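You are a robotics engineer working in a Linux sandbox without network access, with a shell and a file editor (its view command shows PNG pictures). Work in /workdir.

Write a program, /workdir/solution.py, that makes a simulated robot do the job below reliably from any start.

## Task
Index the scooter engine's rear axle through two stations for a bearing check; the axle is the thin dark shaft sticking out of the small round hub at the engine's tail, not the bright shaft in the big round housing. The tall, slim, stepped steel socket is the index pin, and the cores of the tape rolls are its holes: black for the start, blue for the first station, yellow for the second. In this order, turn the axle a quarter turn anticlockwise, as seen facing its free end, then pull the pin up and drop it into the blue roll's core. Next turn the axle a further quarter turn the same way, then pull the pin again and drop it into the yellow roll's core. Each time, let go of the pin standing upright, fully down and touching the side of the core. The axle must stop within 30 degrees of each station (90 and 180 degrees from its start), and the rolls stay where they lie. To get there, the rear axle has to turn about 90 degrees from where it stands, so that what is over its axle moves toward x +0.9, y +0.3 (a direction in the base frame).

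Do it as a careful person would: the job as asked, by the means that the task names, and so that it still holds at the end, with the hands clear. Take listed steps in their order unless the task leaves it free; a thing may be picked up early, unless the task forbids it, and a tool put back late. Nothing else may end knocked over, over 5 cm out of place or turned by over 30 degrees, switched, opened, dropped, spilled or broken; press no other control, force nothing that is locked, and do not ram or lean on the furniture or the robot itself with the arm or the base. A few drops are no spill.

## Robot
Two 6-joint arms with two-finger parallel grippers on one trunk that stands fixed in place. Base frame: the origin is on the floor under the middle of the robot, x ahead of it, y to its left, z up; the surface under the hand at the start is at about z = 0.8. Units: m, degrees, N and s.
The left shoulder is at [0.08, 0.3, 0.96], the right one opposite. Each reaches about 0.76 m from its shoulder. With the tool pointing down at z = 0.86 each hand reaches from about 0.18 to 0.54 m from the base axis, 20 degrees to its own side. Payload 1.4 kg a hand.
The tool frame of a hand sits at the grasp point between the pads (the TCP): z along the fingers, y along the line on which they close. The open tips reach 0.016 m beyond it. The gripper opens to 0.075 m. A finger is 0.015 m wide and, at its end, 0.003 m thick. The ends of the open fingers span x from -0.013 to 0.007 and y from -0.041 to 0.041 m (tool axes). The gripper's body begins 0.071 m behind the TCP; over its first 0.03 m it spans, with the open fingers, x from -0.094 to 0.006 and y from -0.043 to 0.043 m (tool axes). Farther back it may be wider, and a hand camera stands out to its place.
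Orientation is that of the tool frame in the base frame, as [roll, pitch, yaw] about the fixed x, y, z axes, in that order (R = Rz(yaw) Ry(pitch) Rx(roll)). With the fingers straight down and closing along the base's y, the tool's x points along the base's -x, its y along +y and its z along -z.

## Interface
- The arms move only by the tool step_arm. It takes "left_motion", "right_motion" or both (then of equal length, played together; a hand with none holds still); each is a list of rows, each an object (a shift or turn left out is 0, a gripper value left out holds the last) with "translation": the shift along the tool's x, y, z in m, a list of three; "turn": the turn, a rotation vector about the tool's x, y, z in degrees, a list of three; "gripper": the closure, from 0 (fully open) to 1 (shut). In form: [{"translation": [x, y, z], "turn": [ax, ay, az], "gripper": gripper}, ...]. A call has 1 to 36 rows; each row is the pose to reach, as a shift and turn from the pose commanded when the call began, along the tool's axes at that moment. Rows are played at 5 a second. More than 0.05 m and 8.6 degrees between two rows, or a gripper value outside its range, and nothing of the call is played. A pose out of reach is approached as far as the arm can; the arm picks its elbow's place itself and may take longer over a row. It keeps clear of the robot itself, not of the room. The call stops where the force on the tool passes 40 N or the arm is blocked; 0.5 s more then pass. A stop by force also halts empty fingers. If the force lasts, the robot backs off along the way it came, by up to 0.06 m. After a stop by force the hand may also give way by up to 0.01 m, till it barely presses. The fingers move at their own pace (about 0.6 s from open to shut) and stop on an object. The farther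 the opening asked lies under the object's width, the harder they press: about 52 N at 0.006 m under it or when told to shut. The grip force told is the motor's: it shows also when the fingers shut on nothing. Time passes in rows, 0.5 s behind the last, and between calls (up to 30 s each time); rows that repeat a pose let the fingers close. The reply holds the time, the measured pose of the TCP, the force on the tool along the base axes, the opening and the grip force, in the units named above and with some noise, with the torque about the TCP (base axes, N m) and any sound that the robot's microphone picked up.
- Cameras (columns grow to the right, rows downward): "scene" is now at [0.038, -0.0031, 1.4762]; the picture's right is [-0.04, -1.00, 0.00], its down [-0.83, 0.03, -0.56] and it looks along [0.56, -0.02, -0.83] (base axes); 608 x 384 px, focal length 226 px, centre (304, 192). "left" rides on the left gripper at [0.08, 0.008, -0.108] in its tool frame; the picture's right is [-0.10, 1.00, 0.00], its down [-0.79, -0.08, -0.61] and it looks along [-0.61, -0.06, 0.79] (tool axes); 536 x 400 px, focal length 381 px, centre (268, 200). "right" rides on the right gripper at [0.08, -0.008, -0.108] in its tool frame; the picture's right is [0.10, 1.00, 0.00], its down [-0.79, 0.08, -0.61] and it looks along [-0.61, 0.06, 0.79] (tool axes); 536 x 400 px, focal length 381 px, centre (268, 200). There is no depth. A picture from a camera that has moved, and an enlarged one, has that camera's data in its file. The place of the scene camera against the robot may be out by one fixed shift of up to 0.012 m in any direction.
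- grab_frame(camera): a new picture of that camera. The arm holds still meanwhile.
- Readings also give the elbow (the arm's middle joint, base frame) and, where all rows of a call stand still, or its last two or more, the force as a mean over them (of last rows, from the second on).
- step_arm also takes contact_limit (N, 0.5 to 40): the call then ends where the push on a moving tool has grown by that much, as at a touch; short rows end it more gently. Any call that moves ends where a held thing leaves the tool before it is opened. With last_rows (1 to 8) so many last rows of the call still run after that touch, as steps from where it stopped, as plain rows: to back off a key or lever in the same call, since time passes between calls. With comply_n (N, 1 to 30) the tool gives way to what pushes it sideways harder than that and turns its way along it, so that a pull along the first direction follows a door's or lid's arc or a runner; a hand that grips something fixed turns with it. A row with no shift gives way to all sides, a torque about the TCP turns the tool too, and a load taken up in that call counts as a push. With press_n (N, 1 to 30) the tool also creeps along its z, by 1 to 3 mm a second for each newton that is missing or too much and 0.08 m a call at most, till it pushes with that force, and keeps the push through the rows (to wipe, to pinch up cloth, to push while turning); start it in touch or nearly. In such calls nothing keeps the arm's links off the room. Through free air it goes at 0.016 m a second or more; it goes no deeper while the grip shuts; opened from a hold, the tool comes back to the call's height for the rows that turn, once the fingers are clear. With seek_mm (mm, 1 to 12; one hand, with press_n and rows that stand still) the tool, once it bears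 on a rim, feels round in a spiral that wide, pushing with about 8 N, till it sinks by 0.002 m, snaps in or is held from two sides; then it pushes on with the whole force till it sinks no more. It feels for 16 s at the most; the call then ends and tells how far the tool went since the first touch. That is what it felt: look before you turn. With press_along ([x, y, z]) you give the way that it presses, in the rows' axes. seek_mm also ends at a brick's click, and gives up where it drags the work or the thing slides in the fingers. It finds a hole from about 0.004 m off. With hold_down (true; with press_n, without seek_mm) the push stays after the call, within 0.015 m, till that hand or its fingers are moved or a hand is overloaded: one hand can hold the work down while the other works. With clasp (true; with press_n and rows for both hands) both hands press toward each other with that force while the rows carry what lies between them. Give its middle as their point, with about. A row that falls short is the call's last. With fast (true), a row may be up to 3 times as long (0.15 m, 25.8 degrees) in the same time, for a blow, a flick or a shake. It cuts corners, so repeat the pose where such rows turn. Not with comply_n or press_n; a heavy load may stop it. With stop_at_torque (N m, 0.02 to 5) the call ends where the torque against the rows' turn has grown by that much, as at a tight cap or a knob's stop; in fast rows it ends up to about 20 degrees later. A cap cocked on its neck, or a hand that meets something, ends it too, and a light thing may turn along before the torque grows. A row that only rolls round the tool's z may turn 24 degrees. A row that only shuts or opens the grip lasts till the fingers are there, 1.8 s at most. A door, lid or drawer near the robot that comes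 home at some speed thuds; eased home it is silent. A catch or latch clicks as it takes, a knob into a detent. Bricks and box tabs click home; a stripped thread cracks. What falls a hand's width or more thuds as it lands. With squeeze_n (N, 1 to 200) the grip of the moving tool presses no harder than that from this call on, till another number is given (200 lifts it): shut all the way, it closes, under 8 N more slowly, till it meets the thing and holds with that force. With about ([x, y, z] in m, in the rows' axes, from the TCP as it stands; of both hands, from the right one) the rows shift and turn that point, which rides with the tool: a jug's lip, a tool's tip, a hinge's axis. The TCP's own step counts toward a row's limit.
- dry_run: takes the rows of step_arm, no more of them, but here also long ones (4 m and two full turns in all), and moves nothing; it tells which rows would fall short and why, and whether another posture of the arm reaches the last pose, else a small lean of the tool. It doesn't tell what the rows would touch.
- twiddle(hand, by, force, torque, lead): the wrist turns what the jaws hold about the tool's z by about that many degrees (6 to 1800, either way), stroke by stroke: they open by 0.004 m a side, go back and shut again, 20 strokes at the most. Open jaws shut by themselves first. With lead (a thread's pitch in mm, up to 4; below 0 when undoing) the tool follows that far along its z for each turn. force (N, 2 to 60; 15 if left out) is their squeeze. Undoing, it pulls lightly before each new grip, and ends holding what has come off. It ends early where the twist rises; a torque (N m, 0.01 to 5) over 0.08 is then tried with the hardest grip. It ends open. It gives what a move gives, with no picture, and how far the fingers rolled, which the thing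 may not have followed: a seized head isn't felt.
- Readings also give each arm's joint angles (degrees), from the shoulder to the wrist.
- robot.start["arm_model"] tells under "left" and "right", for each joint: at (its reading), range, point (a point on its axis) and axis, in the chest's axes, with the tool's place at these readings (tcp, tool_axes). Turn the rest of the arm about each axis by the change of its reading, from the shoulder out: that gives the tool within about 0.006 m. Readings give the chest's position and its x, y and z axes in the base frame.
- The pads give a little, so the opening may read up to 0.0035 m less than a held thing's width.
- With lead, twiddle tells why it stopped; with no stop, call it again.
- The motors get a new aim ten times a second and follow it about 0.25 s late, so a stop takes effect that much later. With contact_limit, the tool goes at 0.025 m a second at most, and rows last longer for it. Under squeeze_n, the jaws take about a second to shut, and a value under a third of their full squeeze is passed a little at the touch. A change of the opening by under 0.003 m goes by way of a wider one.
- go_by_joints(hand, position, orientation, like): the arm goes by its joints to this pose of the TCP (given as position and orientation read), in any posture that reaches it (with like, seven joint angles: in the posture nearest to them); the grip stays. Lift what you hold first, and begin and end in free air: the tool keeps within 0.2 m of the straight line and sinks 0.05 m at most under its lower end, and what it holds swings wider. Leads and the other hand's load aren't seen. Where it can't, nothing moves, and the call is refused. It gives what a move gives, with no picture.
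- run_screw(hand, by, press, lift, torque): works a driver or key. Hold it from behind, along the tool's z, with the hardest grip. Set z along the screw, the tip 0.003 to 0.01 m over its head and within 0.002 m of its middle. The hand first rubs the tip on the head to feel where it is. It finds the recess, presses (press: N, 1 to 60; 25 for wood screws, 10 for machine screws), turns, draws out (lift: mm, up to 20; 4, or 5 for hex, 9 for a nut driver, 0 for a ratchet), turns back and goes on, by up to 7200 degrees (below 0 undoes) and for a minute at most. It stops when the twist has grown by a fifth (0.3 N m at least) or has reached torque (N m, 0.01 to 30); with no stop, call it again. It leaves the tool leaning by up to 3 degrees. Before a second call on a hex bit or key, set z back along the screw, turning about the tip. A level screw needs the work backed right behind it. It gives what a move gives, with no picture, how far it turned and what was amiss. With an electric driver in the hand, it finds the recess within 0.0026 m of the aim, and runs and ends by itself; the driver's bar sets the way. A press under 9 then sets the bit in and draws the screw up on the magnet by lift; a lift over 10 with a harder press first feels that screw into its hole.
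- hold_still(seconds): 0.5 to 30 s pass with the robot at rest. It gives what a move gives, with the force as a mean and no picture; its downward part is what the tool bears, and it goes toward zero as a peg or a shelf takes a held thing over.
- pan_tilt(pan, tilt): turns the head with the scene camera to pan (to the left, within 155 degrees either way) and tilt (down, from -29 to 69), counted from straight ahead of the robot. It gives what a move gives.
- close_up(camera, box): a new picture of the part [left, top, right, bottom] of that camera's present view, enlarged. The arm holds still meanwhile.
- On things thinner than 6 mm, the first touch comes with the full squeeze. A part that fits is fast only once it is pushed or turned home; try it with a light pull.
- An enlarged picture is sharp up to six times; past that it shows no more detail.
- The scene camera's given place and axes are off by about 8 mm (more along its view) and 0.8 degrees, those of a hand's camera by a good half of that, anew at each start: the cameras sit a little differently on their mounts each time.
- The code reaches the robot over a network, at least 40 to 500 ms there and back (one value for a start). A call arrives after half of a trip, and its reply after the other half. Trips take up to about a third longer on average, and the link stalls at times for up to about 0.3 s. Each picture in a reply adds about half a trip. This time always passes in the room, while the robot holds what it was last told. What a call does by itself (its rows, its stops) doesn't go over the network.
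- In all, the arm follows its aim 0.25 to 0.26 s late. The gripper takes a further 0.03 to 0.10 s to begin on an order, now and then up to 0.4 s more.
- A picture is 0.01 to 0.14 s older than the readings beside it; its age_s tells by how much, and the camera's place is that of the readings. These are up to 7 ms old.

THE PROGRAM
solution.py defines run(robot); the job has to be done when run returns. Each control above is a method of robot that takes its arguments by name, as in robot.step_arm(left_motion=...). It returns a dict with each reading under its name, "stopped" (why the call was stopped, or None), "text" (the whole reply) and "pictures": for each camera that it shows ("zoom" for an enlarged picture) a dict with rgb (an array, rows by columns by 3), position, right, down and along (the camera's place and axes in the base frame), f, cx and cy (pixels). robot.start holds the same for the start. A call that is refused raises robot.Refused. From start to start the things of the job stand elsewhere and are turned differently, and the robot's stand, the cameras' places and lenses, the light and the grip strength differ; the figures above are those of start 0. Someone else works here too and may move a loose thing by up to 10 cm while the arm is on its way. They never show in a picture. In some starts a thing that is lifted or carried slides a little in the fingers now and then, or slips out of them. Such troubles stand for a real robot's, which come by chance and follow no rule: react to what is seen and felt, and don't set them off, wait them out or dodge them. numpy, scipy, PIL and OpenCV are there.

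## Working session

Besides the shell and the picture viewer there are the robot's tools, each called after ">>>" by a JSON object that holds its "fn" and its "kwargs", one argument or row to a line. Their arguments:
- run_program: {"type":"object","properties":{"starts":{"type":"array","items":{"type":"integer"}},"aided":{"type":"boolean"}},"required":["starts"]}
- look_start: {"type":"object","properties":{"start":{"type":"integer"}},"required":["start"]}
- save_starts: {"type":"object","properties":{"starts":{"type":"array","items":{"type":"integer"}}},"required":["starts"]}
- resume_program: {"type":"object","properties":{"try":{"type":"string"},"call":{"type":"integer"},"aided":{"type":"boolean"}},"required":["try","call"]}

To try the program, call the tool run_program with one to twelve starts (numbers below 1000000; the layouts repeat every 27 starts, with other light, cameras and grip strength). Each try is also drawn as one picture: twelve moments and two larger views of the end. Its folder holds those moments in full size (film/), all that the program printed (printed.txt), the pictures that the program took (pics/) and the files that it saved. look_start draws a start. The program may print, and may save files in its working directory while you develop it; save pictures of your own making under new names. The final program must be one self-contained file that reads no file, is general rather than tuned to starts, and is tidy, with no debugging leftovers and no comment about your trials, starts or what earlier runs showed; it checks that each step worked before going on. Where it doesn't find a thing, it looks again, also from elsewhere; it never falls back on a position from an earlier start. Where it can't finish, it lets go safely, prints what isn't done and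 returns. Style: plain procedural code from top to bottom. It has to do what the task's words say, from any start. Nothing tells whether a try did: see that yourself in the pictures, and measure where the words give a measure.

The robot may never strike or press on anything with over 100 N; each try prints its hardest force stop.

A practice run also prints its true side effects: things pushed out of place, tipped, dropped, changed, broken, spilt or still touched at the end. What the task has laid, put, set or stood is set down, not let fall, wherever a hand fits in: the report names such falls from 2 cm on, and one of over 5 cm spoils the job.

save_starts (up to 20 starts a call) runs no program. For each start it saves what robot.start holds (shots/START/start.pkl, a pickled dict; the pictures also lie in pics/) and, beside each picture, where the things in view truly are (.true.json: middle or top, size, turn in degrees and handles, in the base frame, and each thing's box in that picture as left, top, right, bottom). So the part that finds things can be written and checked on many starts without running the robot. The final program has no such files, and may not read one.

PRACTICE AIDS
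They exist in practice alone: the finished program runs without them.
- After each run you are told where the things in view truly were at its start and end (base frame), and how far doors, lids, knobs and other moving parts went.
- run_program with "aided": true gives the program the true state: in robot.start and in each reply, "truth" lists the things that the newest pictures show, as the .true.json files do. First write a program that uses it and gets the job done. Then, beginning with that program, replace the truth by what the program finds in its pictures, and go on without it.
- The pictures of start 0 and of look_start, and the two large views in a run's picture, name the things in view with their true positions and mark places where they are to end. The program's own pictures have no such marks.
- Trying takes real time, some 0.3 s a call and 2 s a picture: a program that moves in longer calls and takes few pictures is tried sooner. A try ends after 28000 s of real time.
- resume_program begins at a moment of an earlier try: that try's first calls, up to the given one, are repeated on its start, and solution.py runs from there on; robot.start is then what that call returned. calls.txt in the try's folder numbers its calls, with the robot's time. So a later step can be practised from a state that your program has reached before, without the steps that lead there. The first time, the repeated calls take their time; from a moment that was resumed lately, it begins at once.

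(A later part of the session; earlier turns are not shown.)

```bash
cd /workdir; ls; ls src; wc -l src/*.py; cat build.sh; cat src/10_base.py src/20_fit.py
```

```text
bak
body.py
body_full.py
body_pin.py
body_topple.py
build.sh
dbg.py
dev.py
head.py
kin.py
lg.sh
lib0.py
main.py
mont.py
my
pics
plan.py
runs
shots
solution.py
src
start0
t1.py
t10.py
t11.py
t12.py
t13.py
t14.py
t15.py
t16.py
t17.py
t18.py
t19.py
t2.py
t20.py
t21.py
t22.py
t23.py
t24.py
t25.py
t26.py
t27.py
t28.py
t29.py
t3.py
t30.py
t31.py
t32.py
t33.py
t34.py
t35.py
t36.py
t4.py
t5.py
t6.py
t7.py
t8.py
t9.py
tab.py
vis0.py
10_base.py
20_fit.py
30_arm.py
35_travel.py
40_cam.py
45_head.py
50_hub.py
55_axle.py
60_pin.py
65_move.py
70_fallen.py
   87 src/10_base.py
  156 src/20_fit.py
  111 src/30_arm.py
   60 src/35_travel.py
   71 src/40_cam.py
  102 src/45_head.py
   46 src/50_hub.py
  111 src/55_axle.py
   63 src/60_pin.py
  214 src/65_move.py
   78 src/70_fallen.py
 1099 total
#!/bin/bash
cd /workdir; cat src/*.py dbg.py head.py body.py > solution.py
"""Index a scooter engine's rear axle through two stations, moving the index pin from roll to roll.

The arms are soft and their readings are a few millimetres and degrees off, so the head camera only
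says roughly where things are. Each hand then fits a 3-D outline of the thing to its own camera's
picture and moves relative to that. Units: metres, degrees, seconds.
"""
from types import SimpleNamespace

import cv2
import numpy as np
from scipy import ndimage
from scipy.optimize import least_squares
from scipy.spatial.transform import Rotation

UP = np.array([0.0, 0.0, 1.0])
BENCH = 0.8
GREY, WARM, TINT = (1 / 3, 1 / 3, 1 / 3), (1.3, 0, -0.6), (1.6, 0, -1.6)

# The robot.
SIDE = {"left": 1, "right": -1}
UPPER_ARM, FOREARM, ELBOW_OFFSET, WRIST, TOOL_LENGTH, TOOL_OFFSET = 0.264, 0.245, 0.06, 0.074, 0.1663, 0.044
ELBOW_STRAIGHT = np.degrees(np.arctan2(ELBOW_OFFSET, FOREARM))
JOINT_LOW = np.array([-145, -85, ELBOW_STRAIGHT + 6, -86, 5, -115])
JOINT_HIGH = np.array([145, 115, 172, 86, 175, 115])
DEAD_BAND = np.array([0.2, 0.55, 0.4, 0.4, 0.2, 0.2])
FOLDED, TUCKED, PARKED = (-8, 95, 80, 90, 0), (-30, 118, 80, 90, 0), -30
OPENING, FINGERTIP, PAD = 0.075, 0.0157, 0.01
HEAD_VIEWS = ((0, 48), (-25, 45), (25, 45), (0, 62), (0, 35))
FINGER_OUTLINE = np.array([[-24.2, 0, -8.0], [-5.6, 0, 15.4], [5.2, 0, 15.7],
                           [8.2, 1.1, 12.0], [8.2, 5.9, -14.2], [8.2, 16.4, -39.2]]) / 1000

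# The engine's tail: rings on the hub's face as (radius, +1 if brighter outside), and the axle.
HUB_RINGS = ((0.0282, 1), (0.0318, -1), (0.0473, 1), (0.0505, -1))
HUB_RADIUS, HUB_DEPTH = 0.054, 0.025
AXLE_LENGTH, AXLE_RADIUS, AXLE_DIMPLE, AXLE_HEIGHT = 0.0315, 0.008, 0.0027, 0.109
AXLE_TOP_MOVES = np.array([0.9, 0.3, 0.0])
STROKE, AXLE_TOLERANCE = 30, 10
SPLINES, SPLINE_END, SPLINE_RADII = 18, 0.007, (0.0088, 0.0091, 0.0094)

# The tape rolls. For each: its log colour against the bench, and a mix of colours in which it is dark.
ROLL_RADIUS, ROLL_HEIGHT, CORE_OUTSIDE, CORE_INSIDE = 0.031, 0.019, 0.02055, 0.0172
TAPE_COLOUR = {"black": (-0.49, -0.35, -0.15), "blue": (-0.38, -0.05, 0.55), "yellow": (0.43, 0.46, -0.07)}
TAPE_MIX = {"black": (1.2, 0, -0.4), "blue": (1.2, 0, -0.4), "yellow": (0, -0.5, 1.2)}

# The pin, and the rings round it as (height, radius): its groove, its step and the edge of its top.
PIN_LENGTH, PIN_RADIUS, PIN_STEP, PIN_NECK, PIN_RIM, PIN_BORE = 0.08, 0.0121, 0.0526, 0.01065, 0.0101, 0.0085
PIN_RINGS = ((0.0152, PIN_RADIUS), (0.0166, PIN_RADIUS), (PIN_STEP, PIN_RADIUS), (0.0533, PIN_NECK), (PIN_LENGTH, 0.0103))
PIN_GRIP, CARRY_HEIGHT, CORE_PLAY = 0.036, 0.038, CORE_INSIDE - PIN_RADIUS


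class Trouble(Exception):
    """A step cannot be finished."""


# ---------------------------------------------------------------------------------- geometry

def unit(vector):
    return np.asarray(vector, float) / np.linalg.norm(vector)


def turned(vector):
    """Rotation matrix of a rotation vector in degrees."""
    return Rotation.from_rotvec(vector, degrees=True).as_matrix()


def turn_between(first, second):
    """Rotation vector in degrees that takes the axes first to the axes second."""
    return Rotation.from_matrix(second @ first.T).as_rotvec(degrees=True)


def across(axis):
    """Two unit vectors that are square to the axis and to each other."""
    first = unit(np.cross(axis, UP if abs(axis[2]) < 0.8 else [1.0, 0, 0]))
    return first, np.cross(axis, first)


def leaned(axis, lean):
    """The axis, leaned sideways by two small angles in radians."""
    first, second = across(axis)
    return unit(axis + lean[0] * first + lean[1] * second)


def flat(vector, axis=UP):
    """The part of a vector that is square to the axis."""
    return vector - (vector @ axis) * axis


# ---------------------------------------------------------------------------------- fitting outlines
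# An outline is an array of edge samples. Each has its place, its direction, the way to its bright
# side, and the mix of colours in which that side is the bright one.

def project(pic, points):
    offset = points - pic["position"]
    depth = offset @ pic["along"]
    return np.stack([pic["cx"] + pic["f"] * (offset @ pic["right"]) / depth,
                     pic["cy"] + pic["f"] * (offset @ pic["down"]) / depth], -1)


def in_view(pic, points):
    at = project(pic, points)
    return ((at > 2) & (at < np.array(pic["rgb"].shape[1::-1]) - 2)).all(1)


def edges(points, directions, bright, mix):
    return np.stack(np.broadcast_arrays(points, directions, bright, mix), 1)


def ring(centre, axis, radius, sign, count, mix):
    first, second = across(axis)
    angle = np.arange(count)[:, None] * 2 * np.pi / count
    out = np.cos(angle) * first + np.sin(angle) * second
    return edges(centre + radius * out, np.cross(axis, out), sign * out, mix)


def arc(pic, centre, axis, radius, sign, middle, half, count, mix):
    """Part of a ring, reaching half degrees either way from its middle; 0 is the side toward the camera."""
    near = unit(flat(pic["position"] - centre, axis))
    angle = np.radians(middle + np.linspace(-half, half, count))[:, None]
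    out = np.cos(angle) * near + np.sin(angle) * np.cross(axis, near)
    return edges(centre + radius * out, np.cross(axis, out), sign * out, mix)


def segment(start, end, bright, count, mix):
    return edges(start + (np.arange(count)[:, None] + 0.5) / count * (end - start), unit(end - start), bright, mix)


def sides(pic, centre, axis, radius, low, high, count, mix):
    """The two straight edges of a dark cylinder as the camera sees them."""
    sight = flat(pic["position"] - centre, axis)
    share = radius / np.linalg.norm(sight)
    parts = []
    for side in (-1, 1):
        out = share * unit(sight) + side * np.sqrt(1 - share ** 2) * np.cross(axis, unit(sight))
        parts.append(segment(centre + radius * out + low * axis, centre + radius * out + high * axis, out, count, mix))
    return np.concatenate(parts)


def shifted(outline, shift):
    """An outline moved by a shift, or copies of it moved by each of several."""
    return outline + shift[..., None, None, :] * [[1], [0], [0], [0]]


def in_picture(pic, outline):
    """The pixels of an outline, and its normals toward the bright side."""
    points, direction, bright, _ = np.moveaxis(outline, -2, 0)
    at = project(pic, points)
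    along = project(pic, points + 1e-4 * direction) - at
    normal = along[..., ::-1] * [1, -1] / np.linalg.norm(along, axis=-1, keepdims=True)
    return at, normal * np.sign((normal * (project(pic, points + 1e-4 * bright) - at)).sum(-1, keepdims=True))


def channel(pic, mix):
    """A mix of the colours on a log scale, so that edges count alike in any light."""
    if "log" not in pic:
        pic["log"] = np.log(cv2.GaussianBlur(pic["rgb"].astype(np.float32), (0, 0), 0.8) + 12)
    return pic["log"] @ np.float32(mix)


def by_colour(outline):
    """Each mix of colours that an outline needs, with the samples that show in it."""
    return [(tuple(mix), (outline[:, 3] == mix).all(1)) for mix in np.unique(outline[:, 3], axis=0)]


def sample(image, at):
    return ndimage.map_coordinates(image, [at[..., 1] - 0.5, at[..., 0] - 0.5], order=1, mode="nearest")


def edge_directions(pic, mix, blur):
    """The gradient to the right and down, cut to about unit length at clear edges and to nothing at the border."""
    if (mix, blur) not in pic:
        down, right = np.gradient(cv2.GaussianBlur(channel(pic, mix), (0, 0), blur))
        size = np.hypot(right, down) + 0.03
        pic[mix, blur] = [np.pad((each / size)[1:-1, 1:-1], 1) for each in (right, down)]
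    return pic[mix, blur]


def sweep(pic, outline, shifts, blur=0.6):
    """How well an outline lies on the picture's edges at each of many shifts."""
    scores = np.zeros(len(shifts))
    for mix, part in by_colour(outline):
        at, normal = in_picture(pic, shifted(outline[part], shifts))
        right, down = edge_directions(pic, mix, blur)
        scores += (sample(right, at) * normal[..., 0] + sample(down, at) * normal[..., 1]).sum(1)
    return scores / len(outline)


def search(pic, outline, spread, depths=(0.0,), blur=1.2):
    """Slide an outline over the picture by up to spread pixels; return the best score and its shift."""
    size = 2 * spread + 1
    layers = [(*(np.pad(each, size) for each in edge_directions(pic, mix, blur)), part) for mix, part in by_colour(outline)]
    middle = outline[:, 0].mean(0)
    best_score, best_shift = -1.0, np.zeros(3)
    for depth in depths:
        shift = depth * unit(middle - pic["position"])
        at, normal = in_picture(pic, shifted(outline, shift))
        votes = np.zeros((size, size), np.float32)
        for right, down, part in layers:
            for (u, v), (nu, nv) in zip(np.floor(at[part]).astype(int) + size - spread, normal[part]):
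                if 0 <= u <= right.shape[1] - size and 0 <= v <= right.shape[0] - size:
                    votes += nu * right[v:v + size, u:u + size] + nv * down[v:v + size, u:u + size]
        v, u = np.unravel_index(votes.argmax(), votes.shape)
        if votes[v, u] / len(at) > best_score:
            pixel = (middle + shift - pic["position"]) @ pic["along"] / pic["f"]
            best_score = votes[v, u] / len(at)
            best_shift = shift + pixel * ((u - spread) * pic["right"] + (v - spread) * pic["down"])
    return best_score, best_shift


def snap(pic, outline, reach):
    """For each sample the steepest rising edge within reach pixels, its normal, and whether there is one."""
    at, normal = in_picture(pic, outline)
    steps = np.arange(-reach - 0.5, reach + 0.6, 0.25)
    profile = np.zeros((len(at), len(steps)))
    for mix, part in by_colour(outline):
        profile[part] = sample(channel(pic, mix), at[part, None] + steps[:, None] * normal[part, None])
    slope = profile[:, 4:] - profile[:, :-4]
    peak = slope.argmax(1)
    inner = np.clip(peak, 2, slope.shape[1] - 3)
    low, top, high = (slope[np.arange(len(at)), inner + k] for k in (-2, 0, 2))
    fine = 0.25 * np.clip((high - low) / np.maximum(2 * top - low - high, 1e-6), -1, 1)
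    found = in_view(pic, outline[:, 0]) & (peak == inner) & (top > 0.03)
    return at + (steps[2:-2][inner] + fine)[:, None] * normal, normal, found


def fit(pic, model, loose, reaches=(4, 2.5, 2)):
    """Fit the parameters of model(x), which start at 0 and may stray by about loose, to the edges.

    Returns them with the share of the outline that lies on an edge.
    """
    loose = np.array(loose, float)
    x = np.zeros(len(loose))
    for reach in reaches:
        edge, normal, found = snap(pic, model(x * loose), reach)

        def misfit(x):
            off = ((project(pic, model(x * loose)[:, 0]) - edge) * normal).sum(1)[found] / (0.25 * reach)
            return np.r_[np.sign(off) * np.sqrt(np.log1p(off ** 2)), 0.5 * x]

        result = least_squares(misfit, x, ftol=1e-4)
        x = result.x
    return x * loose, (np.abs(result.fun[:found.sum()]) < 1.3).sum() / len(found)
```

```bash
cd /workdir; cat src/30_arm.py src/35_travel.py src/40_cam.py
```

```text
# ---------------------------------------------------------------------------------- the arms
# A pose is (place, axes) of a tool. Joint angles are six numbers, from the shoulder to the wrist.

def shoulder(hand):
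    return np.array([0.06, 0.3 * SIDE[hand], 0.9602])


def links(hand, q):
    """The shoulder, elbow and two wrist points, the last wrist joint's axis, and the tool's pose."""
    side = SIDE[hand]
    axes = turned([0, 0, -side * q[0]])
    points = [shoulder(hand) + 0.02 * axes[:, 0]]
    for angle, link in zip(q[1:4], ([0, 0, UPPER_ARM], [-ELBOW_OFFSET, 0, FOREARM], [0, 0, WRIST])):
        axes = axes @ turned([0, angle, 0])
        points.append(points[-1] + axes @ link)
    tool = axes @ turned([-side * (q[4] - 90), 0, 0]) @ turned([0, 0, -side * q[5]])
    return points, -axes[:, 0], (points[-1] + tool @ [TOOL_OFFSET, 0, TOOL_LENGTH], tool)


def pose_of(hand, q):
    return links(hand, q)[2]


def joints_for(hand, pose):
    """The joint angles of a pose with the elbow up. Beyond reach, those of the arm at full stretch."""
    place, axes = pose
    side = SIDE[hand]
    reach = place - axes @ [TOOL_OFFSET, 0, TOOL_LENGTH] - shoulder(hand)
    out = unit(flat(reach))
    hinge = np.cross(UP, out)
    last = unit(flat(axes[:, 2], hinge))
    wrist = reach - 0.02 * out - WRIST * last
    forearm = np.hypot(FOREARM, ELBOW_OFFSET)
    stretch = (wrist @ wrist - UPPER_ARM ** 2 - forearm ** 2) / (2 * UPPER_ARM * forearm)
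    bend = max(np.arccos(np.clip(stretch, -1, 1)), np.radians(JOINT_LOW[2] - ELBOW_STRAIGHT))
    lift = np.arctan2(wrist @ out, wrist[2]) - np.arctan2(forearm * np.sin(bend), UPPER_ARM + forearm * np.cos(bend))
    elbow = bend + np.radians(ELBOW_STRAIGHT)
    pitch = (np.arctan2(last @ out, last[2]) - lift - elbow + np.pi) % (2 * np.pi) - np.pi
    unrolled = np.cross(hinge, last)
    roll = np.arctan2(axes[:, 0] @ np.cross(axes[:, 2], unrolled), axes[:, 0] @ unrolled)
    return np.degrees([-side * np.arctan2(out[1], out[0]), lift, elbow, pitch,
                       np.pi / 2 + side * np.arcsin(axes[:, 2] @ hinge), -side * roll])


def measured(bot, hand):
    axes = Rotation.from_euler("xyz", bot.reading[hand + "_orientation"], degrees=True).as_matrix()
    return np.array(bot.reading[hand + "_position"], float), axes


def finger_gap(bot, hand):
    return bot.reading[hand + "_finger_gap"]


def play(bot, hand, poses, closures=None, **options):
    """Move through poses, one a row. Returns False if the arm was stopped or fell short."""
    for first in range(0, len(poses), 36):
        place, axes = bot.aim[hand]
        rows = [{"translation": (axes.T @ (to - place)).tolist(), "turn": (axes.T @ turn_between(axes, to_axes)).tolist()}
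                for to, to_axes in poses[first:first + 36]]
        for row, closure in zip(rows, [] if closures is None else closures[first:]):
            row["gripper"] = float(closure)
        bot.reading = bot.robot.step_arm(**{hand + "_motion": rows}, **options)
        for change in np.diff([joints_for(hand, pose) for pose in [bot.aim[hand]] + poses[first:first + 36]], axis=0):
            bot.slack[hand] = np.clip(bot.slack[hand] + change, -DEAD_BAND, DEAD_BAND)
        if bot.reading["stopped"] or "out of reach" in bot.reading["text"]:
            LOG('STOP', bot.reading["stopped"], [l for l in bot.reading["text"].split("\n") if 'reach' in l])
            bot.aim[hand], bot.slack[hand] = measured(bot, hand), np.zeros(6)
            return False
        bot.aim[hand] = poses[first + len(rows) - 1]
    return True


def straight(start, end, step=0.02, turn=5.0):
    """Poses on the straight line from start to end."""
    shift, swing = end[0] - start[0], turn_between(start[1], end[1])
    count = int(max(np.linalg.norm(shift) / step, np.linalg.norm(swing) / turn)) + 1
    return [(start[0] + shift * share, turned(swing * share) @ start[1]) for share in np.arange(1, count + 1) / count]


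def set_fingers(bot, hand, *gaps, **options):
    """Bring the fingers to each of these openings in turn."""
    return play(bot, hand, [bot.aim[hand]] * len(gaps), [1 - gap / OPENING for gap in gaps], **options)


def nudge(bot, hand, target, step=0.01):
    """One move toward a target reading. Each joint that has to move is led across its friction."""
    now = joints_for(hand, measured(bot, hand))
    wanted = joints_for(hand, target) - now
    across_friction = 0.85 * (np.sign(wanted) * DEAD_BAND - bot.slack[hand]) * (np.abs(wanted) > 0.06)
    lead = np.clip(joints_for(hand, bot.aim[hand]) - now + across_friction, -4 * DEAD_BAND, 4 * DEAD_BAND)
    ok = play(bot, hand, straight(bot.aim[hand], pose_of(hand, np.clip(now + wanted + lead, JOINT_LOW, JOINT_HIGH)), step))
    LOG('        nudge', wanted.round(2), 'lead', lead.round(2), 'left', (now + wanted - joints_for(hand, measured(bot, hand))).round(2), mm(target[0] - measured(bot, hand)[0]))
    return ok


def settle(bot, hand, target, tolerance=0.001, tries=6, step=0.01):
    """Bring the reading to the target pose. Returns False if the arm was stopped."""
    for _ in range(tries):
        place, axes = measured(bot, hand)
        if np.linalg.norm(target[0] - place) < tolerance and np.linalg.norm(turn_between(axes, target[1])) < 700 * tolerance:
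            break
        if not nudge(bot, hand, target, step):
            return False
    return True


def slacken(bot, hand):
    """Aim at where the tool is, so that the arm stops pushing."""
    return play(bot, hand, straight(bot.aim[hand], measured(bot, hand)))


def pointing_down(azimuth, tilt):
    """Tool axes with the fingers down and tilted outward, for an arm that points to this azimuth."""
    return turned(azimuth * UP) @ turned([0, 180 - tilt, 0])


def azimuth_of(hand, point):
    out = point - shoulder(hand)
    return np.degrees(np.arctan2(out[1], out[0]))


def room(hand, poses):
    """How much room the joints have at these poses, and the arm over the bench; in degrees of the elbow."""
    angles = np.array([joints_for(hand, pose) for pose in poses])
    short = max(np.linalg.norm(pose_of(hand, q)[0] - pose[0]) for q, pose in zip(angles, poses))
    height = min(point[2] for q in angles for point in links(hand, q)[0]) - BENCH
    to_stops = np.minimum(angles - JOINT_LOW, JOINT_HIGH - angles) * [1, 1, 1, 2, 2, 3]
    return min(to_stops.min(), 700 * (height - 0.045)) - 1000 * short


def by_joints(hand, start, end):
    """Poses on the way that turns all joints evenly from start to end."""
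    first, last = joints_for(hand, start), joints_for(hand, end)
    for count in range(2, 200):
        poses = [pose_of(hand, q) for q in np.linspace(first, last, count)]
        if all(len(straight(one, other, 0.035, 7)) == 1 for one, other in zip(poses, poses[1:])):
            break
    return poses[1:]


def drawn_in(hand, pose, posture):
    """The arm in this posture, in the upright plane that it has at the pose."""
    return pose_of(hand, np.r_[joints_for(hand, pose)[0], posture])


def travel(bot, hand, *poses):
    """Go through free air, past these poses."""
    way = [row for start, end in zip((bot.aim[hand],) + poses, poses) for row in by_joints(hand, start, end)]
    if not play(bot, hand, way):
        raise Trouble(f"the {hand} arm was stopped on its way")


def park(bot, hand):
    """Tuck an arm away, clear of the other arm and of the head camera's view."""
    now, parked = bot.aim[hand], pose_of(hand, np.r_[PARKED, TUCKED])
    if np.linalg.norm(now[0] - parked[0]) > 0.02:
        travel(bot, hand, drawn_in(hand, now, FOLDED), drawn_in(hand, now, TUCKED), parked)


def reach_out(bot, hand, pose):
    travel(bot, hand, drawn_in(hand, pose, TUCKED), drawn_in(hand, pose, FOLDED), pose)


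def withdraw(bot, hand):
    """Take a hand out of its work by the way noted for it, and park the arm."""
    for pose in bot.way_back[hand]:
        play(bot, hand, straight(bot.aim[hand], pose))
    bot.way_back[hand] = []
    park(bot, hand)


# ---------------------------------------------------------------------------------- the hand cameras

def hand_picture(bot, hand, around=None, radius=0.0):
    """A picture of a hand camera, with its place corrected; enlarged to a ball of space if one is given."""
    if around is None:
        pic = dict(bot.robot.grab_frame(camera=hand)["pictures"][hand])
    else:
        pic = enlarged(bot, hand, hand_view(bot, hand), around, radius)
    pic["position"] = pic["position"] - measured(bot, hand)[1] @ bot.camera_shift[hand]
    return pic


def hand_view(bot, hand):
    """Where a hand camera is now, without taking a picture."""
    first = bot.robot.start["pictures"][hand]
    (place, axes), (first_place, first_axes) = measured(bot, hand), bot.first_pose[hand]
    swing = axes @ first_axes.T
    return dict(first, position=place + swing @ (first["position"] - first_place) - axes @ bot.camera_shift[hand],
                **{name: swing @ first[name] for name in ("right", "down", "along")})


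def enlarged(bot, camera, view, around, radius):
    """A close-up that just holds a ball of space, or several balls."""
    size, around = np.array(view["rgb"].shape[1::-1]), np.reshape(around, (-1, 3))
    margin = (np.multiply(radius, view["f"]) / ((around - view["position"]) @ view["along"]))[:, None]
    low, high = (project(view, around) - margin).min(0), (project(view, around) + margin).max(0)
    half = np.clip(((high - low) / size).max(), 1 / 6, 1) * size / 2
    middle = np.clip((low + high) / 2, half, size - half)
    box = np.r_[middle - half, middle + half].round().astype(int).tolist()
    return dict(bot.robot.close_up(camera=camera, box=box)["pictures"]["zoom"])


def finger_outline(pose, gap):
    place, axes = pose
    parts = []
    for side in (-1, 1):
        corners = place + ((FINGER_OUTLINE + [0, gap / 2, 0]) * [1, side, 1]) @ axes.T
        outward = side * axes[:, 1]
        for k, (bright, count) in enumerate(((-outward, 12), (-outward, 4), (axes[:, 2], 2), (outward, 10), (outward, 10))):
            parts.append(segment(corners[k], corners[k + 1], bright, count, WARM))
    return np.concatenate(parts)


def fit_fingers(pic, pose):
    """How far the open fingers appear from where they should (tool axes), and how well they fit."""
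    place, axes = pose
    _, shift = search(pic, finger_outline(pose, OPENING), 30, np.arange(-0.02, 0.0201, 0.002))
    x, quality = fit(pic, lambda x: finger_outline((place + shift + x[:3], turned(x[3:]) @ axes), OPENING),
                     [0.005] * 3 + [0.3] * 3)
    return axes.T @ (shift + x[:3]), quality


def calibrate(bot, hand):
    """Find how a hand camera sits on its mount, from where its own open fingers appear."""
    over_bench = -25 * SIDE[hand]
    for tilt in (None, 0, -10, 10):
        if bot.camera_quality[hand] > 0.8:
            return
        if tilt is None:
            pic, pose = bot.robot.start["pictures"][hand], bot.first_pose[hand]
        else:
            place = shoulder(hand) + turned(over_bench * UP) @ [0.27 + 0.003 * tilt, 0, 0]
            reach_out(bot, hand, (place, pointing_down(over_bench, tilt)))
            pic, pose = bot.robot.grab_frame(camera=hand)["pictures"][hand], measured(bot, hand)
            park(bot, hand)
        shift, quality = fit_fingers(pic, pose)
        DBG('calib', hand, tilt, mm(shift), quality)
        if quality > bot.camera_quality[hand]:
            bot.camera_shift[hand], bot.camera_quality[hand] = shift, quality
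```

```bash
cd /workdir; cat src/45_head.py src/50_hub.py src/55_axle.py
```

```text
# ---------------------------------------------------------------------------------- the head camera

def bench_places(height, step=0.005):
    """A grid over the part of the bench that the arms can reach."""
    return np.stack(np.meshgrid(np.arange(0.2, 0.9, step), np.arange(-0.55, 0.55, step), BENCH + height), -1).reshape(-1, 3)


def best_places(places, scores, count):
    """The places with the highest scores, no two of them close together."""
    chosen = []
    for _ in range(count):
        chosen.append(places[scores.argmax()])
        scores = np.where(np.linalg.norm(places - chosen[-1], axis=1) < 0.05, -np.inf, scores)
    return chosen


def at_height(pic, point, height):
    """Where the line of sight through a point passes that height over the bench."""
    sight = point - pic["position"]
    return pic["position"] + sight * (BENCH + height - pic["position"][2]) / sight[2]


def colours(pic, points):
    at = project(pic, points)
    return np.stack([sample(channel(pic, weights), at) for weights in np.eye(3)], -1)


def colour_misfit(pic, tops, colour):
    """How much rolls with their tops at these places would differ from tape of that colour on bare bench."""
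    tape, around = (colours(pic, tops[:, None] + ring(np.zeros(3), UP, radius, 1, 12, GREY)[:, 0]) for radius in (0.026, 0.05))
    bench = np.median(around, axis=(0, 1))
    return (np.percentile(np.linalg.norm(tape - bench - TAPE_COLOUR[colour], axis=-1), 45, axis=1)
            + 0.5 * np.median(np.linalg.norm(around - bench, axis=-1), axis=1))


def roll_silhouette(pic, top, normal, mix):
    return np.concatenate([arc(pic, top, normal, ROLL_RADIUS, 1, 180, 90, 24, mix),
                           arc(pic, top - ROLL_HEIGHT * normal, normal, ROLL_RADIUS, 1, 0, 70, 16, mix)])


def roll_outline(pic, top, normal, colour):
    mix = TAPE_MIX[colour]
    return np.concatenate([roll_silhouette(pic, top, normal, mix),
                           ring(top, normal, CORE_OUTSIDE, -1, 48, mix), ring(top, normal, CORE_INSIDE, 1, 48, mix)])


def spot_roll(bot, view, colour):
    """The middle of a roll's top as the head camera sees it, or None."""
    tops = bench_places(ROLL_HEIGHT)
    middle = tops.mean(0)
    scores = sweep(view, roll_silhouette(view, middle, UP, np.negative(TAPE_COLOUR[colour])), tops - middle)
    for top in best_places(tops, scores - colour_misfit(view, tops, colour), 8):
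        pic = enlarged(bot, "scene", view, top, 0.06)
        score, shift = search(pic, roll_outline(pic, top, UP, colour), 50, (-0.02, 0.0, 0.02))
        misfit = {name: colour_misfit(pic, (top + shift)[None], name)[0] for name in TAPE_COLOUR}
        DBG('spot', colour, top, score, np.round(list(misfit.values()), 2))
        if score > 0.38 and misfit[colour] == min(misfit.values()) < 0.5:
            return at_height(pic, top + shift, ROLL_HEIGHT)
    return None


def tail_outline(pic, centre, axis, mix):
    """The edges of the hub and the axle against the bench, seen from aslant."""
    return np.concatenate([arc(pic, centre, axis, HUB_RADIUS, 1, 180, 90, 24, mix),
                           sides(pic, centre, axis, HUB_RADIUS, -HUB_DEPTH, 0.0, 4, mix),
                           sides(pic, centre, axis, AXLE_RADIUS, 0.01, AXLE_LENGTH, 5, mix)])


def spot_hub(bot, view):
    """The middle of the hub's face and the axle's direction as the head camera sees them, or None."""
    axis = unit(np.cross(UP, AXLE_TOP_MOVES))
    places = bench_places(AXLE_HEIGHT)
    middle = places.mean(0)
    scores = sweep(view, tail_outline(view, middle, axis, WARM), places - middle)
    for centre in best_places(places, scores, 8):
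        pic = enlarged(bot, "scene", view, centre, 0.08)

        def outline(centre, axis):
            return np.concatenate([hub_outline(centre, axis), tail_outline(pic, centre, axis, GREY)])

        score, shift, guess = max((search(pic, outline(centre, guess), 50, np.arange(-0.06, 0.07, 0.02)) + (guess,)
                                   for guess in turned(np.arange(-21, 22, 7)[:, None] * UP) @ axis), key=lambda found: found[0])
        x, quality = fit(pic, lambda x: outline(centre + shift + x[:3], leaned(guess, x[3:])), [0.01] * 3 + [0.05] * 2)
        DBG('spot hub', centre, score, quality)
        if score > 0.27 and quality > 0.33:
            by_size = centre + shift + x[:3]
            by_height = at_height(pic, by_size, AXLE_HEIGHT)
            return by_height + flat(by_size - by_height) / 2, unit(flat(leaned(guess, x[3:])))
    return None


def look_for(bot, name, spot, *arguments):
    """Look for a thing with the head, in other directions too if it is not found."""
    for pan, tilt in HEAD_VIEWS:
        if np.abs(np.subtract(bot.reading["head pan, tilt"], (pan, tilt))).max() > 2:
            bot.reading = bot.robot.pan_tilt(pan=pan, tilt=tilt)
        found = spot(bot, bot.robot.grab_frame(camera="scene")["pictures"]["scene"], *arguments)
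        if found is not None:
            return found
    raise Trouble(f"{name} was not found")


# ---------------------------------------------------------------------------------- the axle

def hub_outline(centre, axis):
    return np.concatenate([ring(centre, axis, radius, sign, 60, GREY) for radius, sign in HUB_RINGS])


def tip_outline(tip, axis):
    return np.concatenate([ring(tip, axis, AXLE_DIMPLE, 1, 20, GREY), ring(tip, axis, AXLE_RADIUS - 0.001, -1, 12, GREY)])


def fit_hub(pic, centre, axis, spread):
    """The middle of the hub's face and the axle's direction, seen from about end-on; None if not seen."""
    depths = np.arange(-spread, spread + 1e-6, 0.004)
    score, shift = search(pic, hub_outline(centre, axis), int(spread * 2200), depths)
    x, quality = fit(pic, lambda x: hub_outline(centre + shift + x[:3], leaned(axis, x[3:])), [0.005] * 3 + [0.03] * 2)
    centre = centre + shift + x[:3]
    tip_score, shift = search(pic, tip_outline(centre + AXLE_LENGTH * axis, axis), 14, blur=0.8)
    tip = centre + AXLE_LENGTH * axis + shift
    x, _ = fit(pic, lambda x: ring(tip + x, axis, AXLE_DIMPLE, 1, 20, GREY), [0.0005] * 3, (2,))
    sight = unit(tip + x - pic["position"])
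    tip = pic["position"] + sight * ((centre + AXLE_LENGTH * axis - pic["position"]) @ axis) / (sight @ axis)
    DBG('hub', score, quality, tip_score)
    if quality < 0.3 or tip_score < 0.3:
        return None
    return centre, unit(tip - centre)


def axle_grip(centre, axis, turn, slant):
    """The tool's pose on the axle. turn: the camera's side, from straight up; slant: the tool against the axle."""
    side = turned(turn * axis) @ unit(flat(UP, axis))
    ahead = -axis * np.cos(np.radians(slant)) + side * np.sin(np.radians(slant))
    x = unit(flat(side, ahead))
    return centre + (AXLE_LENGTH - 0.006) * axis - 0.001 * x, np.c_[x, np.cross(ahead, x), ahead]


def spline_wave(pic, centre, axis):
    """The splines as a complex number: its angle over their count is where they stand, its size how clearly they show."""
    angle = np.radians(np.arange(0, 360, 2))[:, None]
    top = unit(flat(UP, axis))
    out = np.cos(angle) * top + np.sin(angle) * np.cross(axis, top)
    image = channel(pic, WARM)
    profile = sum(sample(image, project(pic, centre + SPLINE_END * axis + radius * out)) for radius in SPLINE_RADII)
    profile = np.tanh(3 * (profile - ndimage.uniform_filter1d(profile, len(angle) // SPLINES, mode="wrap")))
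    return np.mean(profile * np.exp(1j * SPLINES * angle[:, 0]))


def stroke_poses(centre, axis, first, slant):
    grips = [axle_grip(centre, axis, first + share * STROKE, slant) for share in (0, 0.5, 1)]
    return grips + [(grips[0][0] + 0.08 * axis, grips[0][1])]


def plan_strokes(centre, axis, hands):
    """The hand, first turn and slant that leave the joints most room."""
    plans = [(hand, first, slant) for hand in hands for first in range(70, 106, 5) for slant in range(15, 41, 5)]
    return max(plans, key=lambda plan: room(plan[0], stroke_poses(centre, axis, *plan[1:])))


def see_hub(bot, hand, hub, spread):
    """The hub (centre, axis) as the hand sees it from where it is, or else from a little farther back."""
    for _ in range(3):
        seen = fit_hub(hand_picture(bot, hand), *hub, spread)
        if seen is not None:
            return seen
        place, axes = bot.aim[hand]
        play(bot, hand, straight(bot.aim[hand], (place + 0.012 * hub[1], axes)))
        spread = max(spread, 0.03) + 0.01
    raise Trouble("the hand did not find the axle")


def line_up(bot, hand, hub, first, slant):
    """Bring the open fingers round the axle's end, looking as they go. Returns the hub."""
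    for _ in range(5):
        grip = axle_grip(*hub, first, slant)
        if not settle(bot, hand, grip, 0.0015, 4):
            raise Trouble("the hand met something at the axle")
        hub = see_hub(bot, hand, hub, 0.012)
        grip = axle_grip(*hub, first, slant)
        off = grip[1].T @ (grip[0] - measured(bot, hand)[0])
        DBG('line', mm(off), turn_between(measured(bot, hand)[1], grip[1]).round(1), joints_for(hand, measured(bot, hand)).round(0))
        if np.linalg.norm(off) < 0.0028:
            return hub
    if np.linalg.norm(off) > 0.005:
        raise Trouble("the fingers did not get round the axle")
    return hub


def see_splines(bot, hand, hub):
    return spline_wave(hand_picture(bot, hand, hub[0] + SPLINE_END * hub[1], 0.02), *hub)


def stroke(bot, hand, hub, degrees):
    """Grip the axle, turn it and let go. Returns by how much the hand turned."""
    centre, axis = hub
    slacken(bot, hand)
    set_fingers(bot, hand, 0.03, 0.02, 0, 0, 0)
    held = abs(finger_gap(bot, hand) - 2 * AXLE_RADIUS) < 0.004
    st(bot, hand, 'closed')
    slacken(bot, hand)
    place, axes = measured(bot, hand)
    pivot = place + flat(centre - place, axis)
    if held:
        turns = [turned(angle * axis) for angle in np.linspace(0, degrees, int(abs(degrees) / 3) + 2)[1:]]
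        play(bot, hand, [(pivot + turn @ (place - pivot), turn @ axes) for turn in turns])
    st(bot, hand, 'turned')
    turn = turn_between(axes, measured(bot, hand)[1]) @ axis
    slacken(bot, hand)
    set_fingers(bot, hand, 0.025, 0.04, OPENING)
    return turn


def turn_axle(bot, station):
    """Turn the axle on to a station, in strokes. Its splines show how far each stroke has taken it."""
    hub = look_for(bot, "the axle", spot_hub)
    bot.free_hands = [hand for hand in SIDE if (bot.first_pose[hand][0] - hub[0]) @ hub[1] > -0.03]
    if not bot.free_hands:
        raise Trouble("no arm is on the axle's side of the engine")
    hand, first, slant = plan_strokes(*hub, bot.free_hands)
    DBG('plan', hand, first, slant, mm(hub[0]), hub[1])
    calibrate(bot, hand)

    def stand_off(distance, rise=0.0):
        place, axes = axle_grip(*hub, first, slant)
        return place + distance * hub[1] + rise * UP, axes

    reach_out(bot, hand, stand_off(0.1, 0.025))
    bot.way_back[hand] = [bot.aim[hand]]
    hub = see_hub(bot, hand, hub, 0.06)
    for distance in (0.05, 0.03):
        _, first, slant = plan_strokes(*hub, [hand])
        DBG('plan', hand, first, slant, mm(hub[0]), hub[1], room(hand, stroke_poses(*hub, first, slant)))
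        settle(bot, hand, stand_off(distance), 0.004, 2)
        hub = see_hub(bot, hand, hub, 0.02)
    bot.way_back[hand] = [stand_off(0.04), stand_off(0.08, 0.025)]

    doubts = 0
    while station - bot.axle_turn > AXLE_TOLERANCE:
        hub = line_up(bot, hand, hub, first, slant)
        before = see_splines(bot, hand, hub)
        left = station - bot.axle_turn
        turn = stroke(bot, hand, hub, left / np.ceil(left / (STROKE + 4)))
        bot.axle_turn += turn
        hub = see_hub(bot, hand, hub, 0.015)
        after = see_splines(bot, hand, hub)
        slip = 0.0
        if min(abs(before), abs(after)) > 0.06:
            pitch = 360 / SPLINES
            slip = (turn - np.degrees(np.angle(after / before)) / SPLINES + 0.35 * pitch) % pitch - 0.35 * pitch
        bot.axle_turn -= slip
        st(bot, hand, 'open'); DBG('stroke', turn, slip, abs(before), abs(after), bot.axle_turn)
        doubts += slip > 7 or turn < 3
        if doubts > 2:
            raise Trouble("the axle does not follow the fingers")
        if station - bot.axle_turn > AXLE_TOLERANCE:
            play(bot, hand, [axle_grip(*hub, first + share * turn, slant) for share in np.linspace(1, 0, 8)[1:]])
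    withdraw(bot, hand)
```

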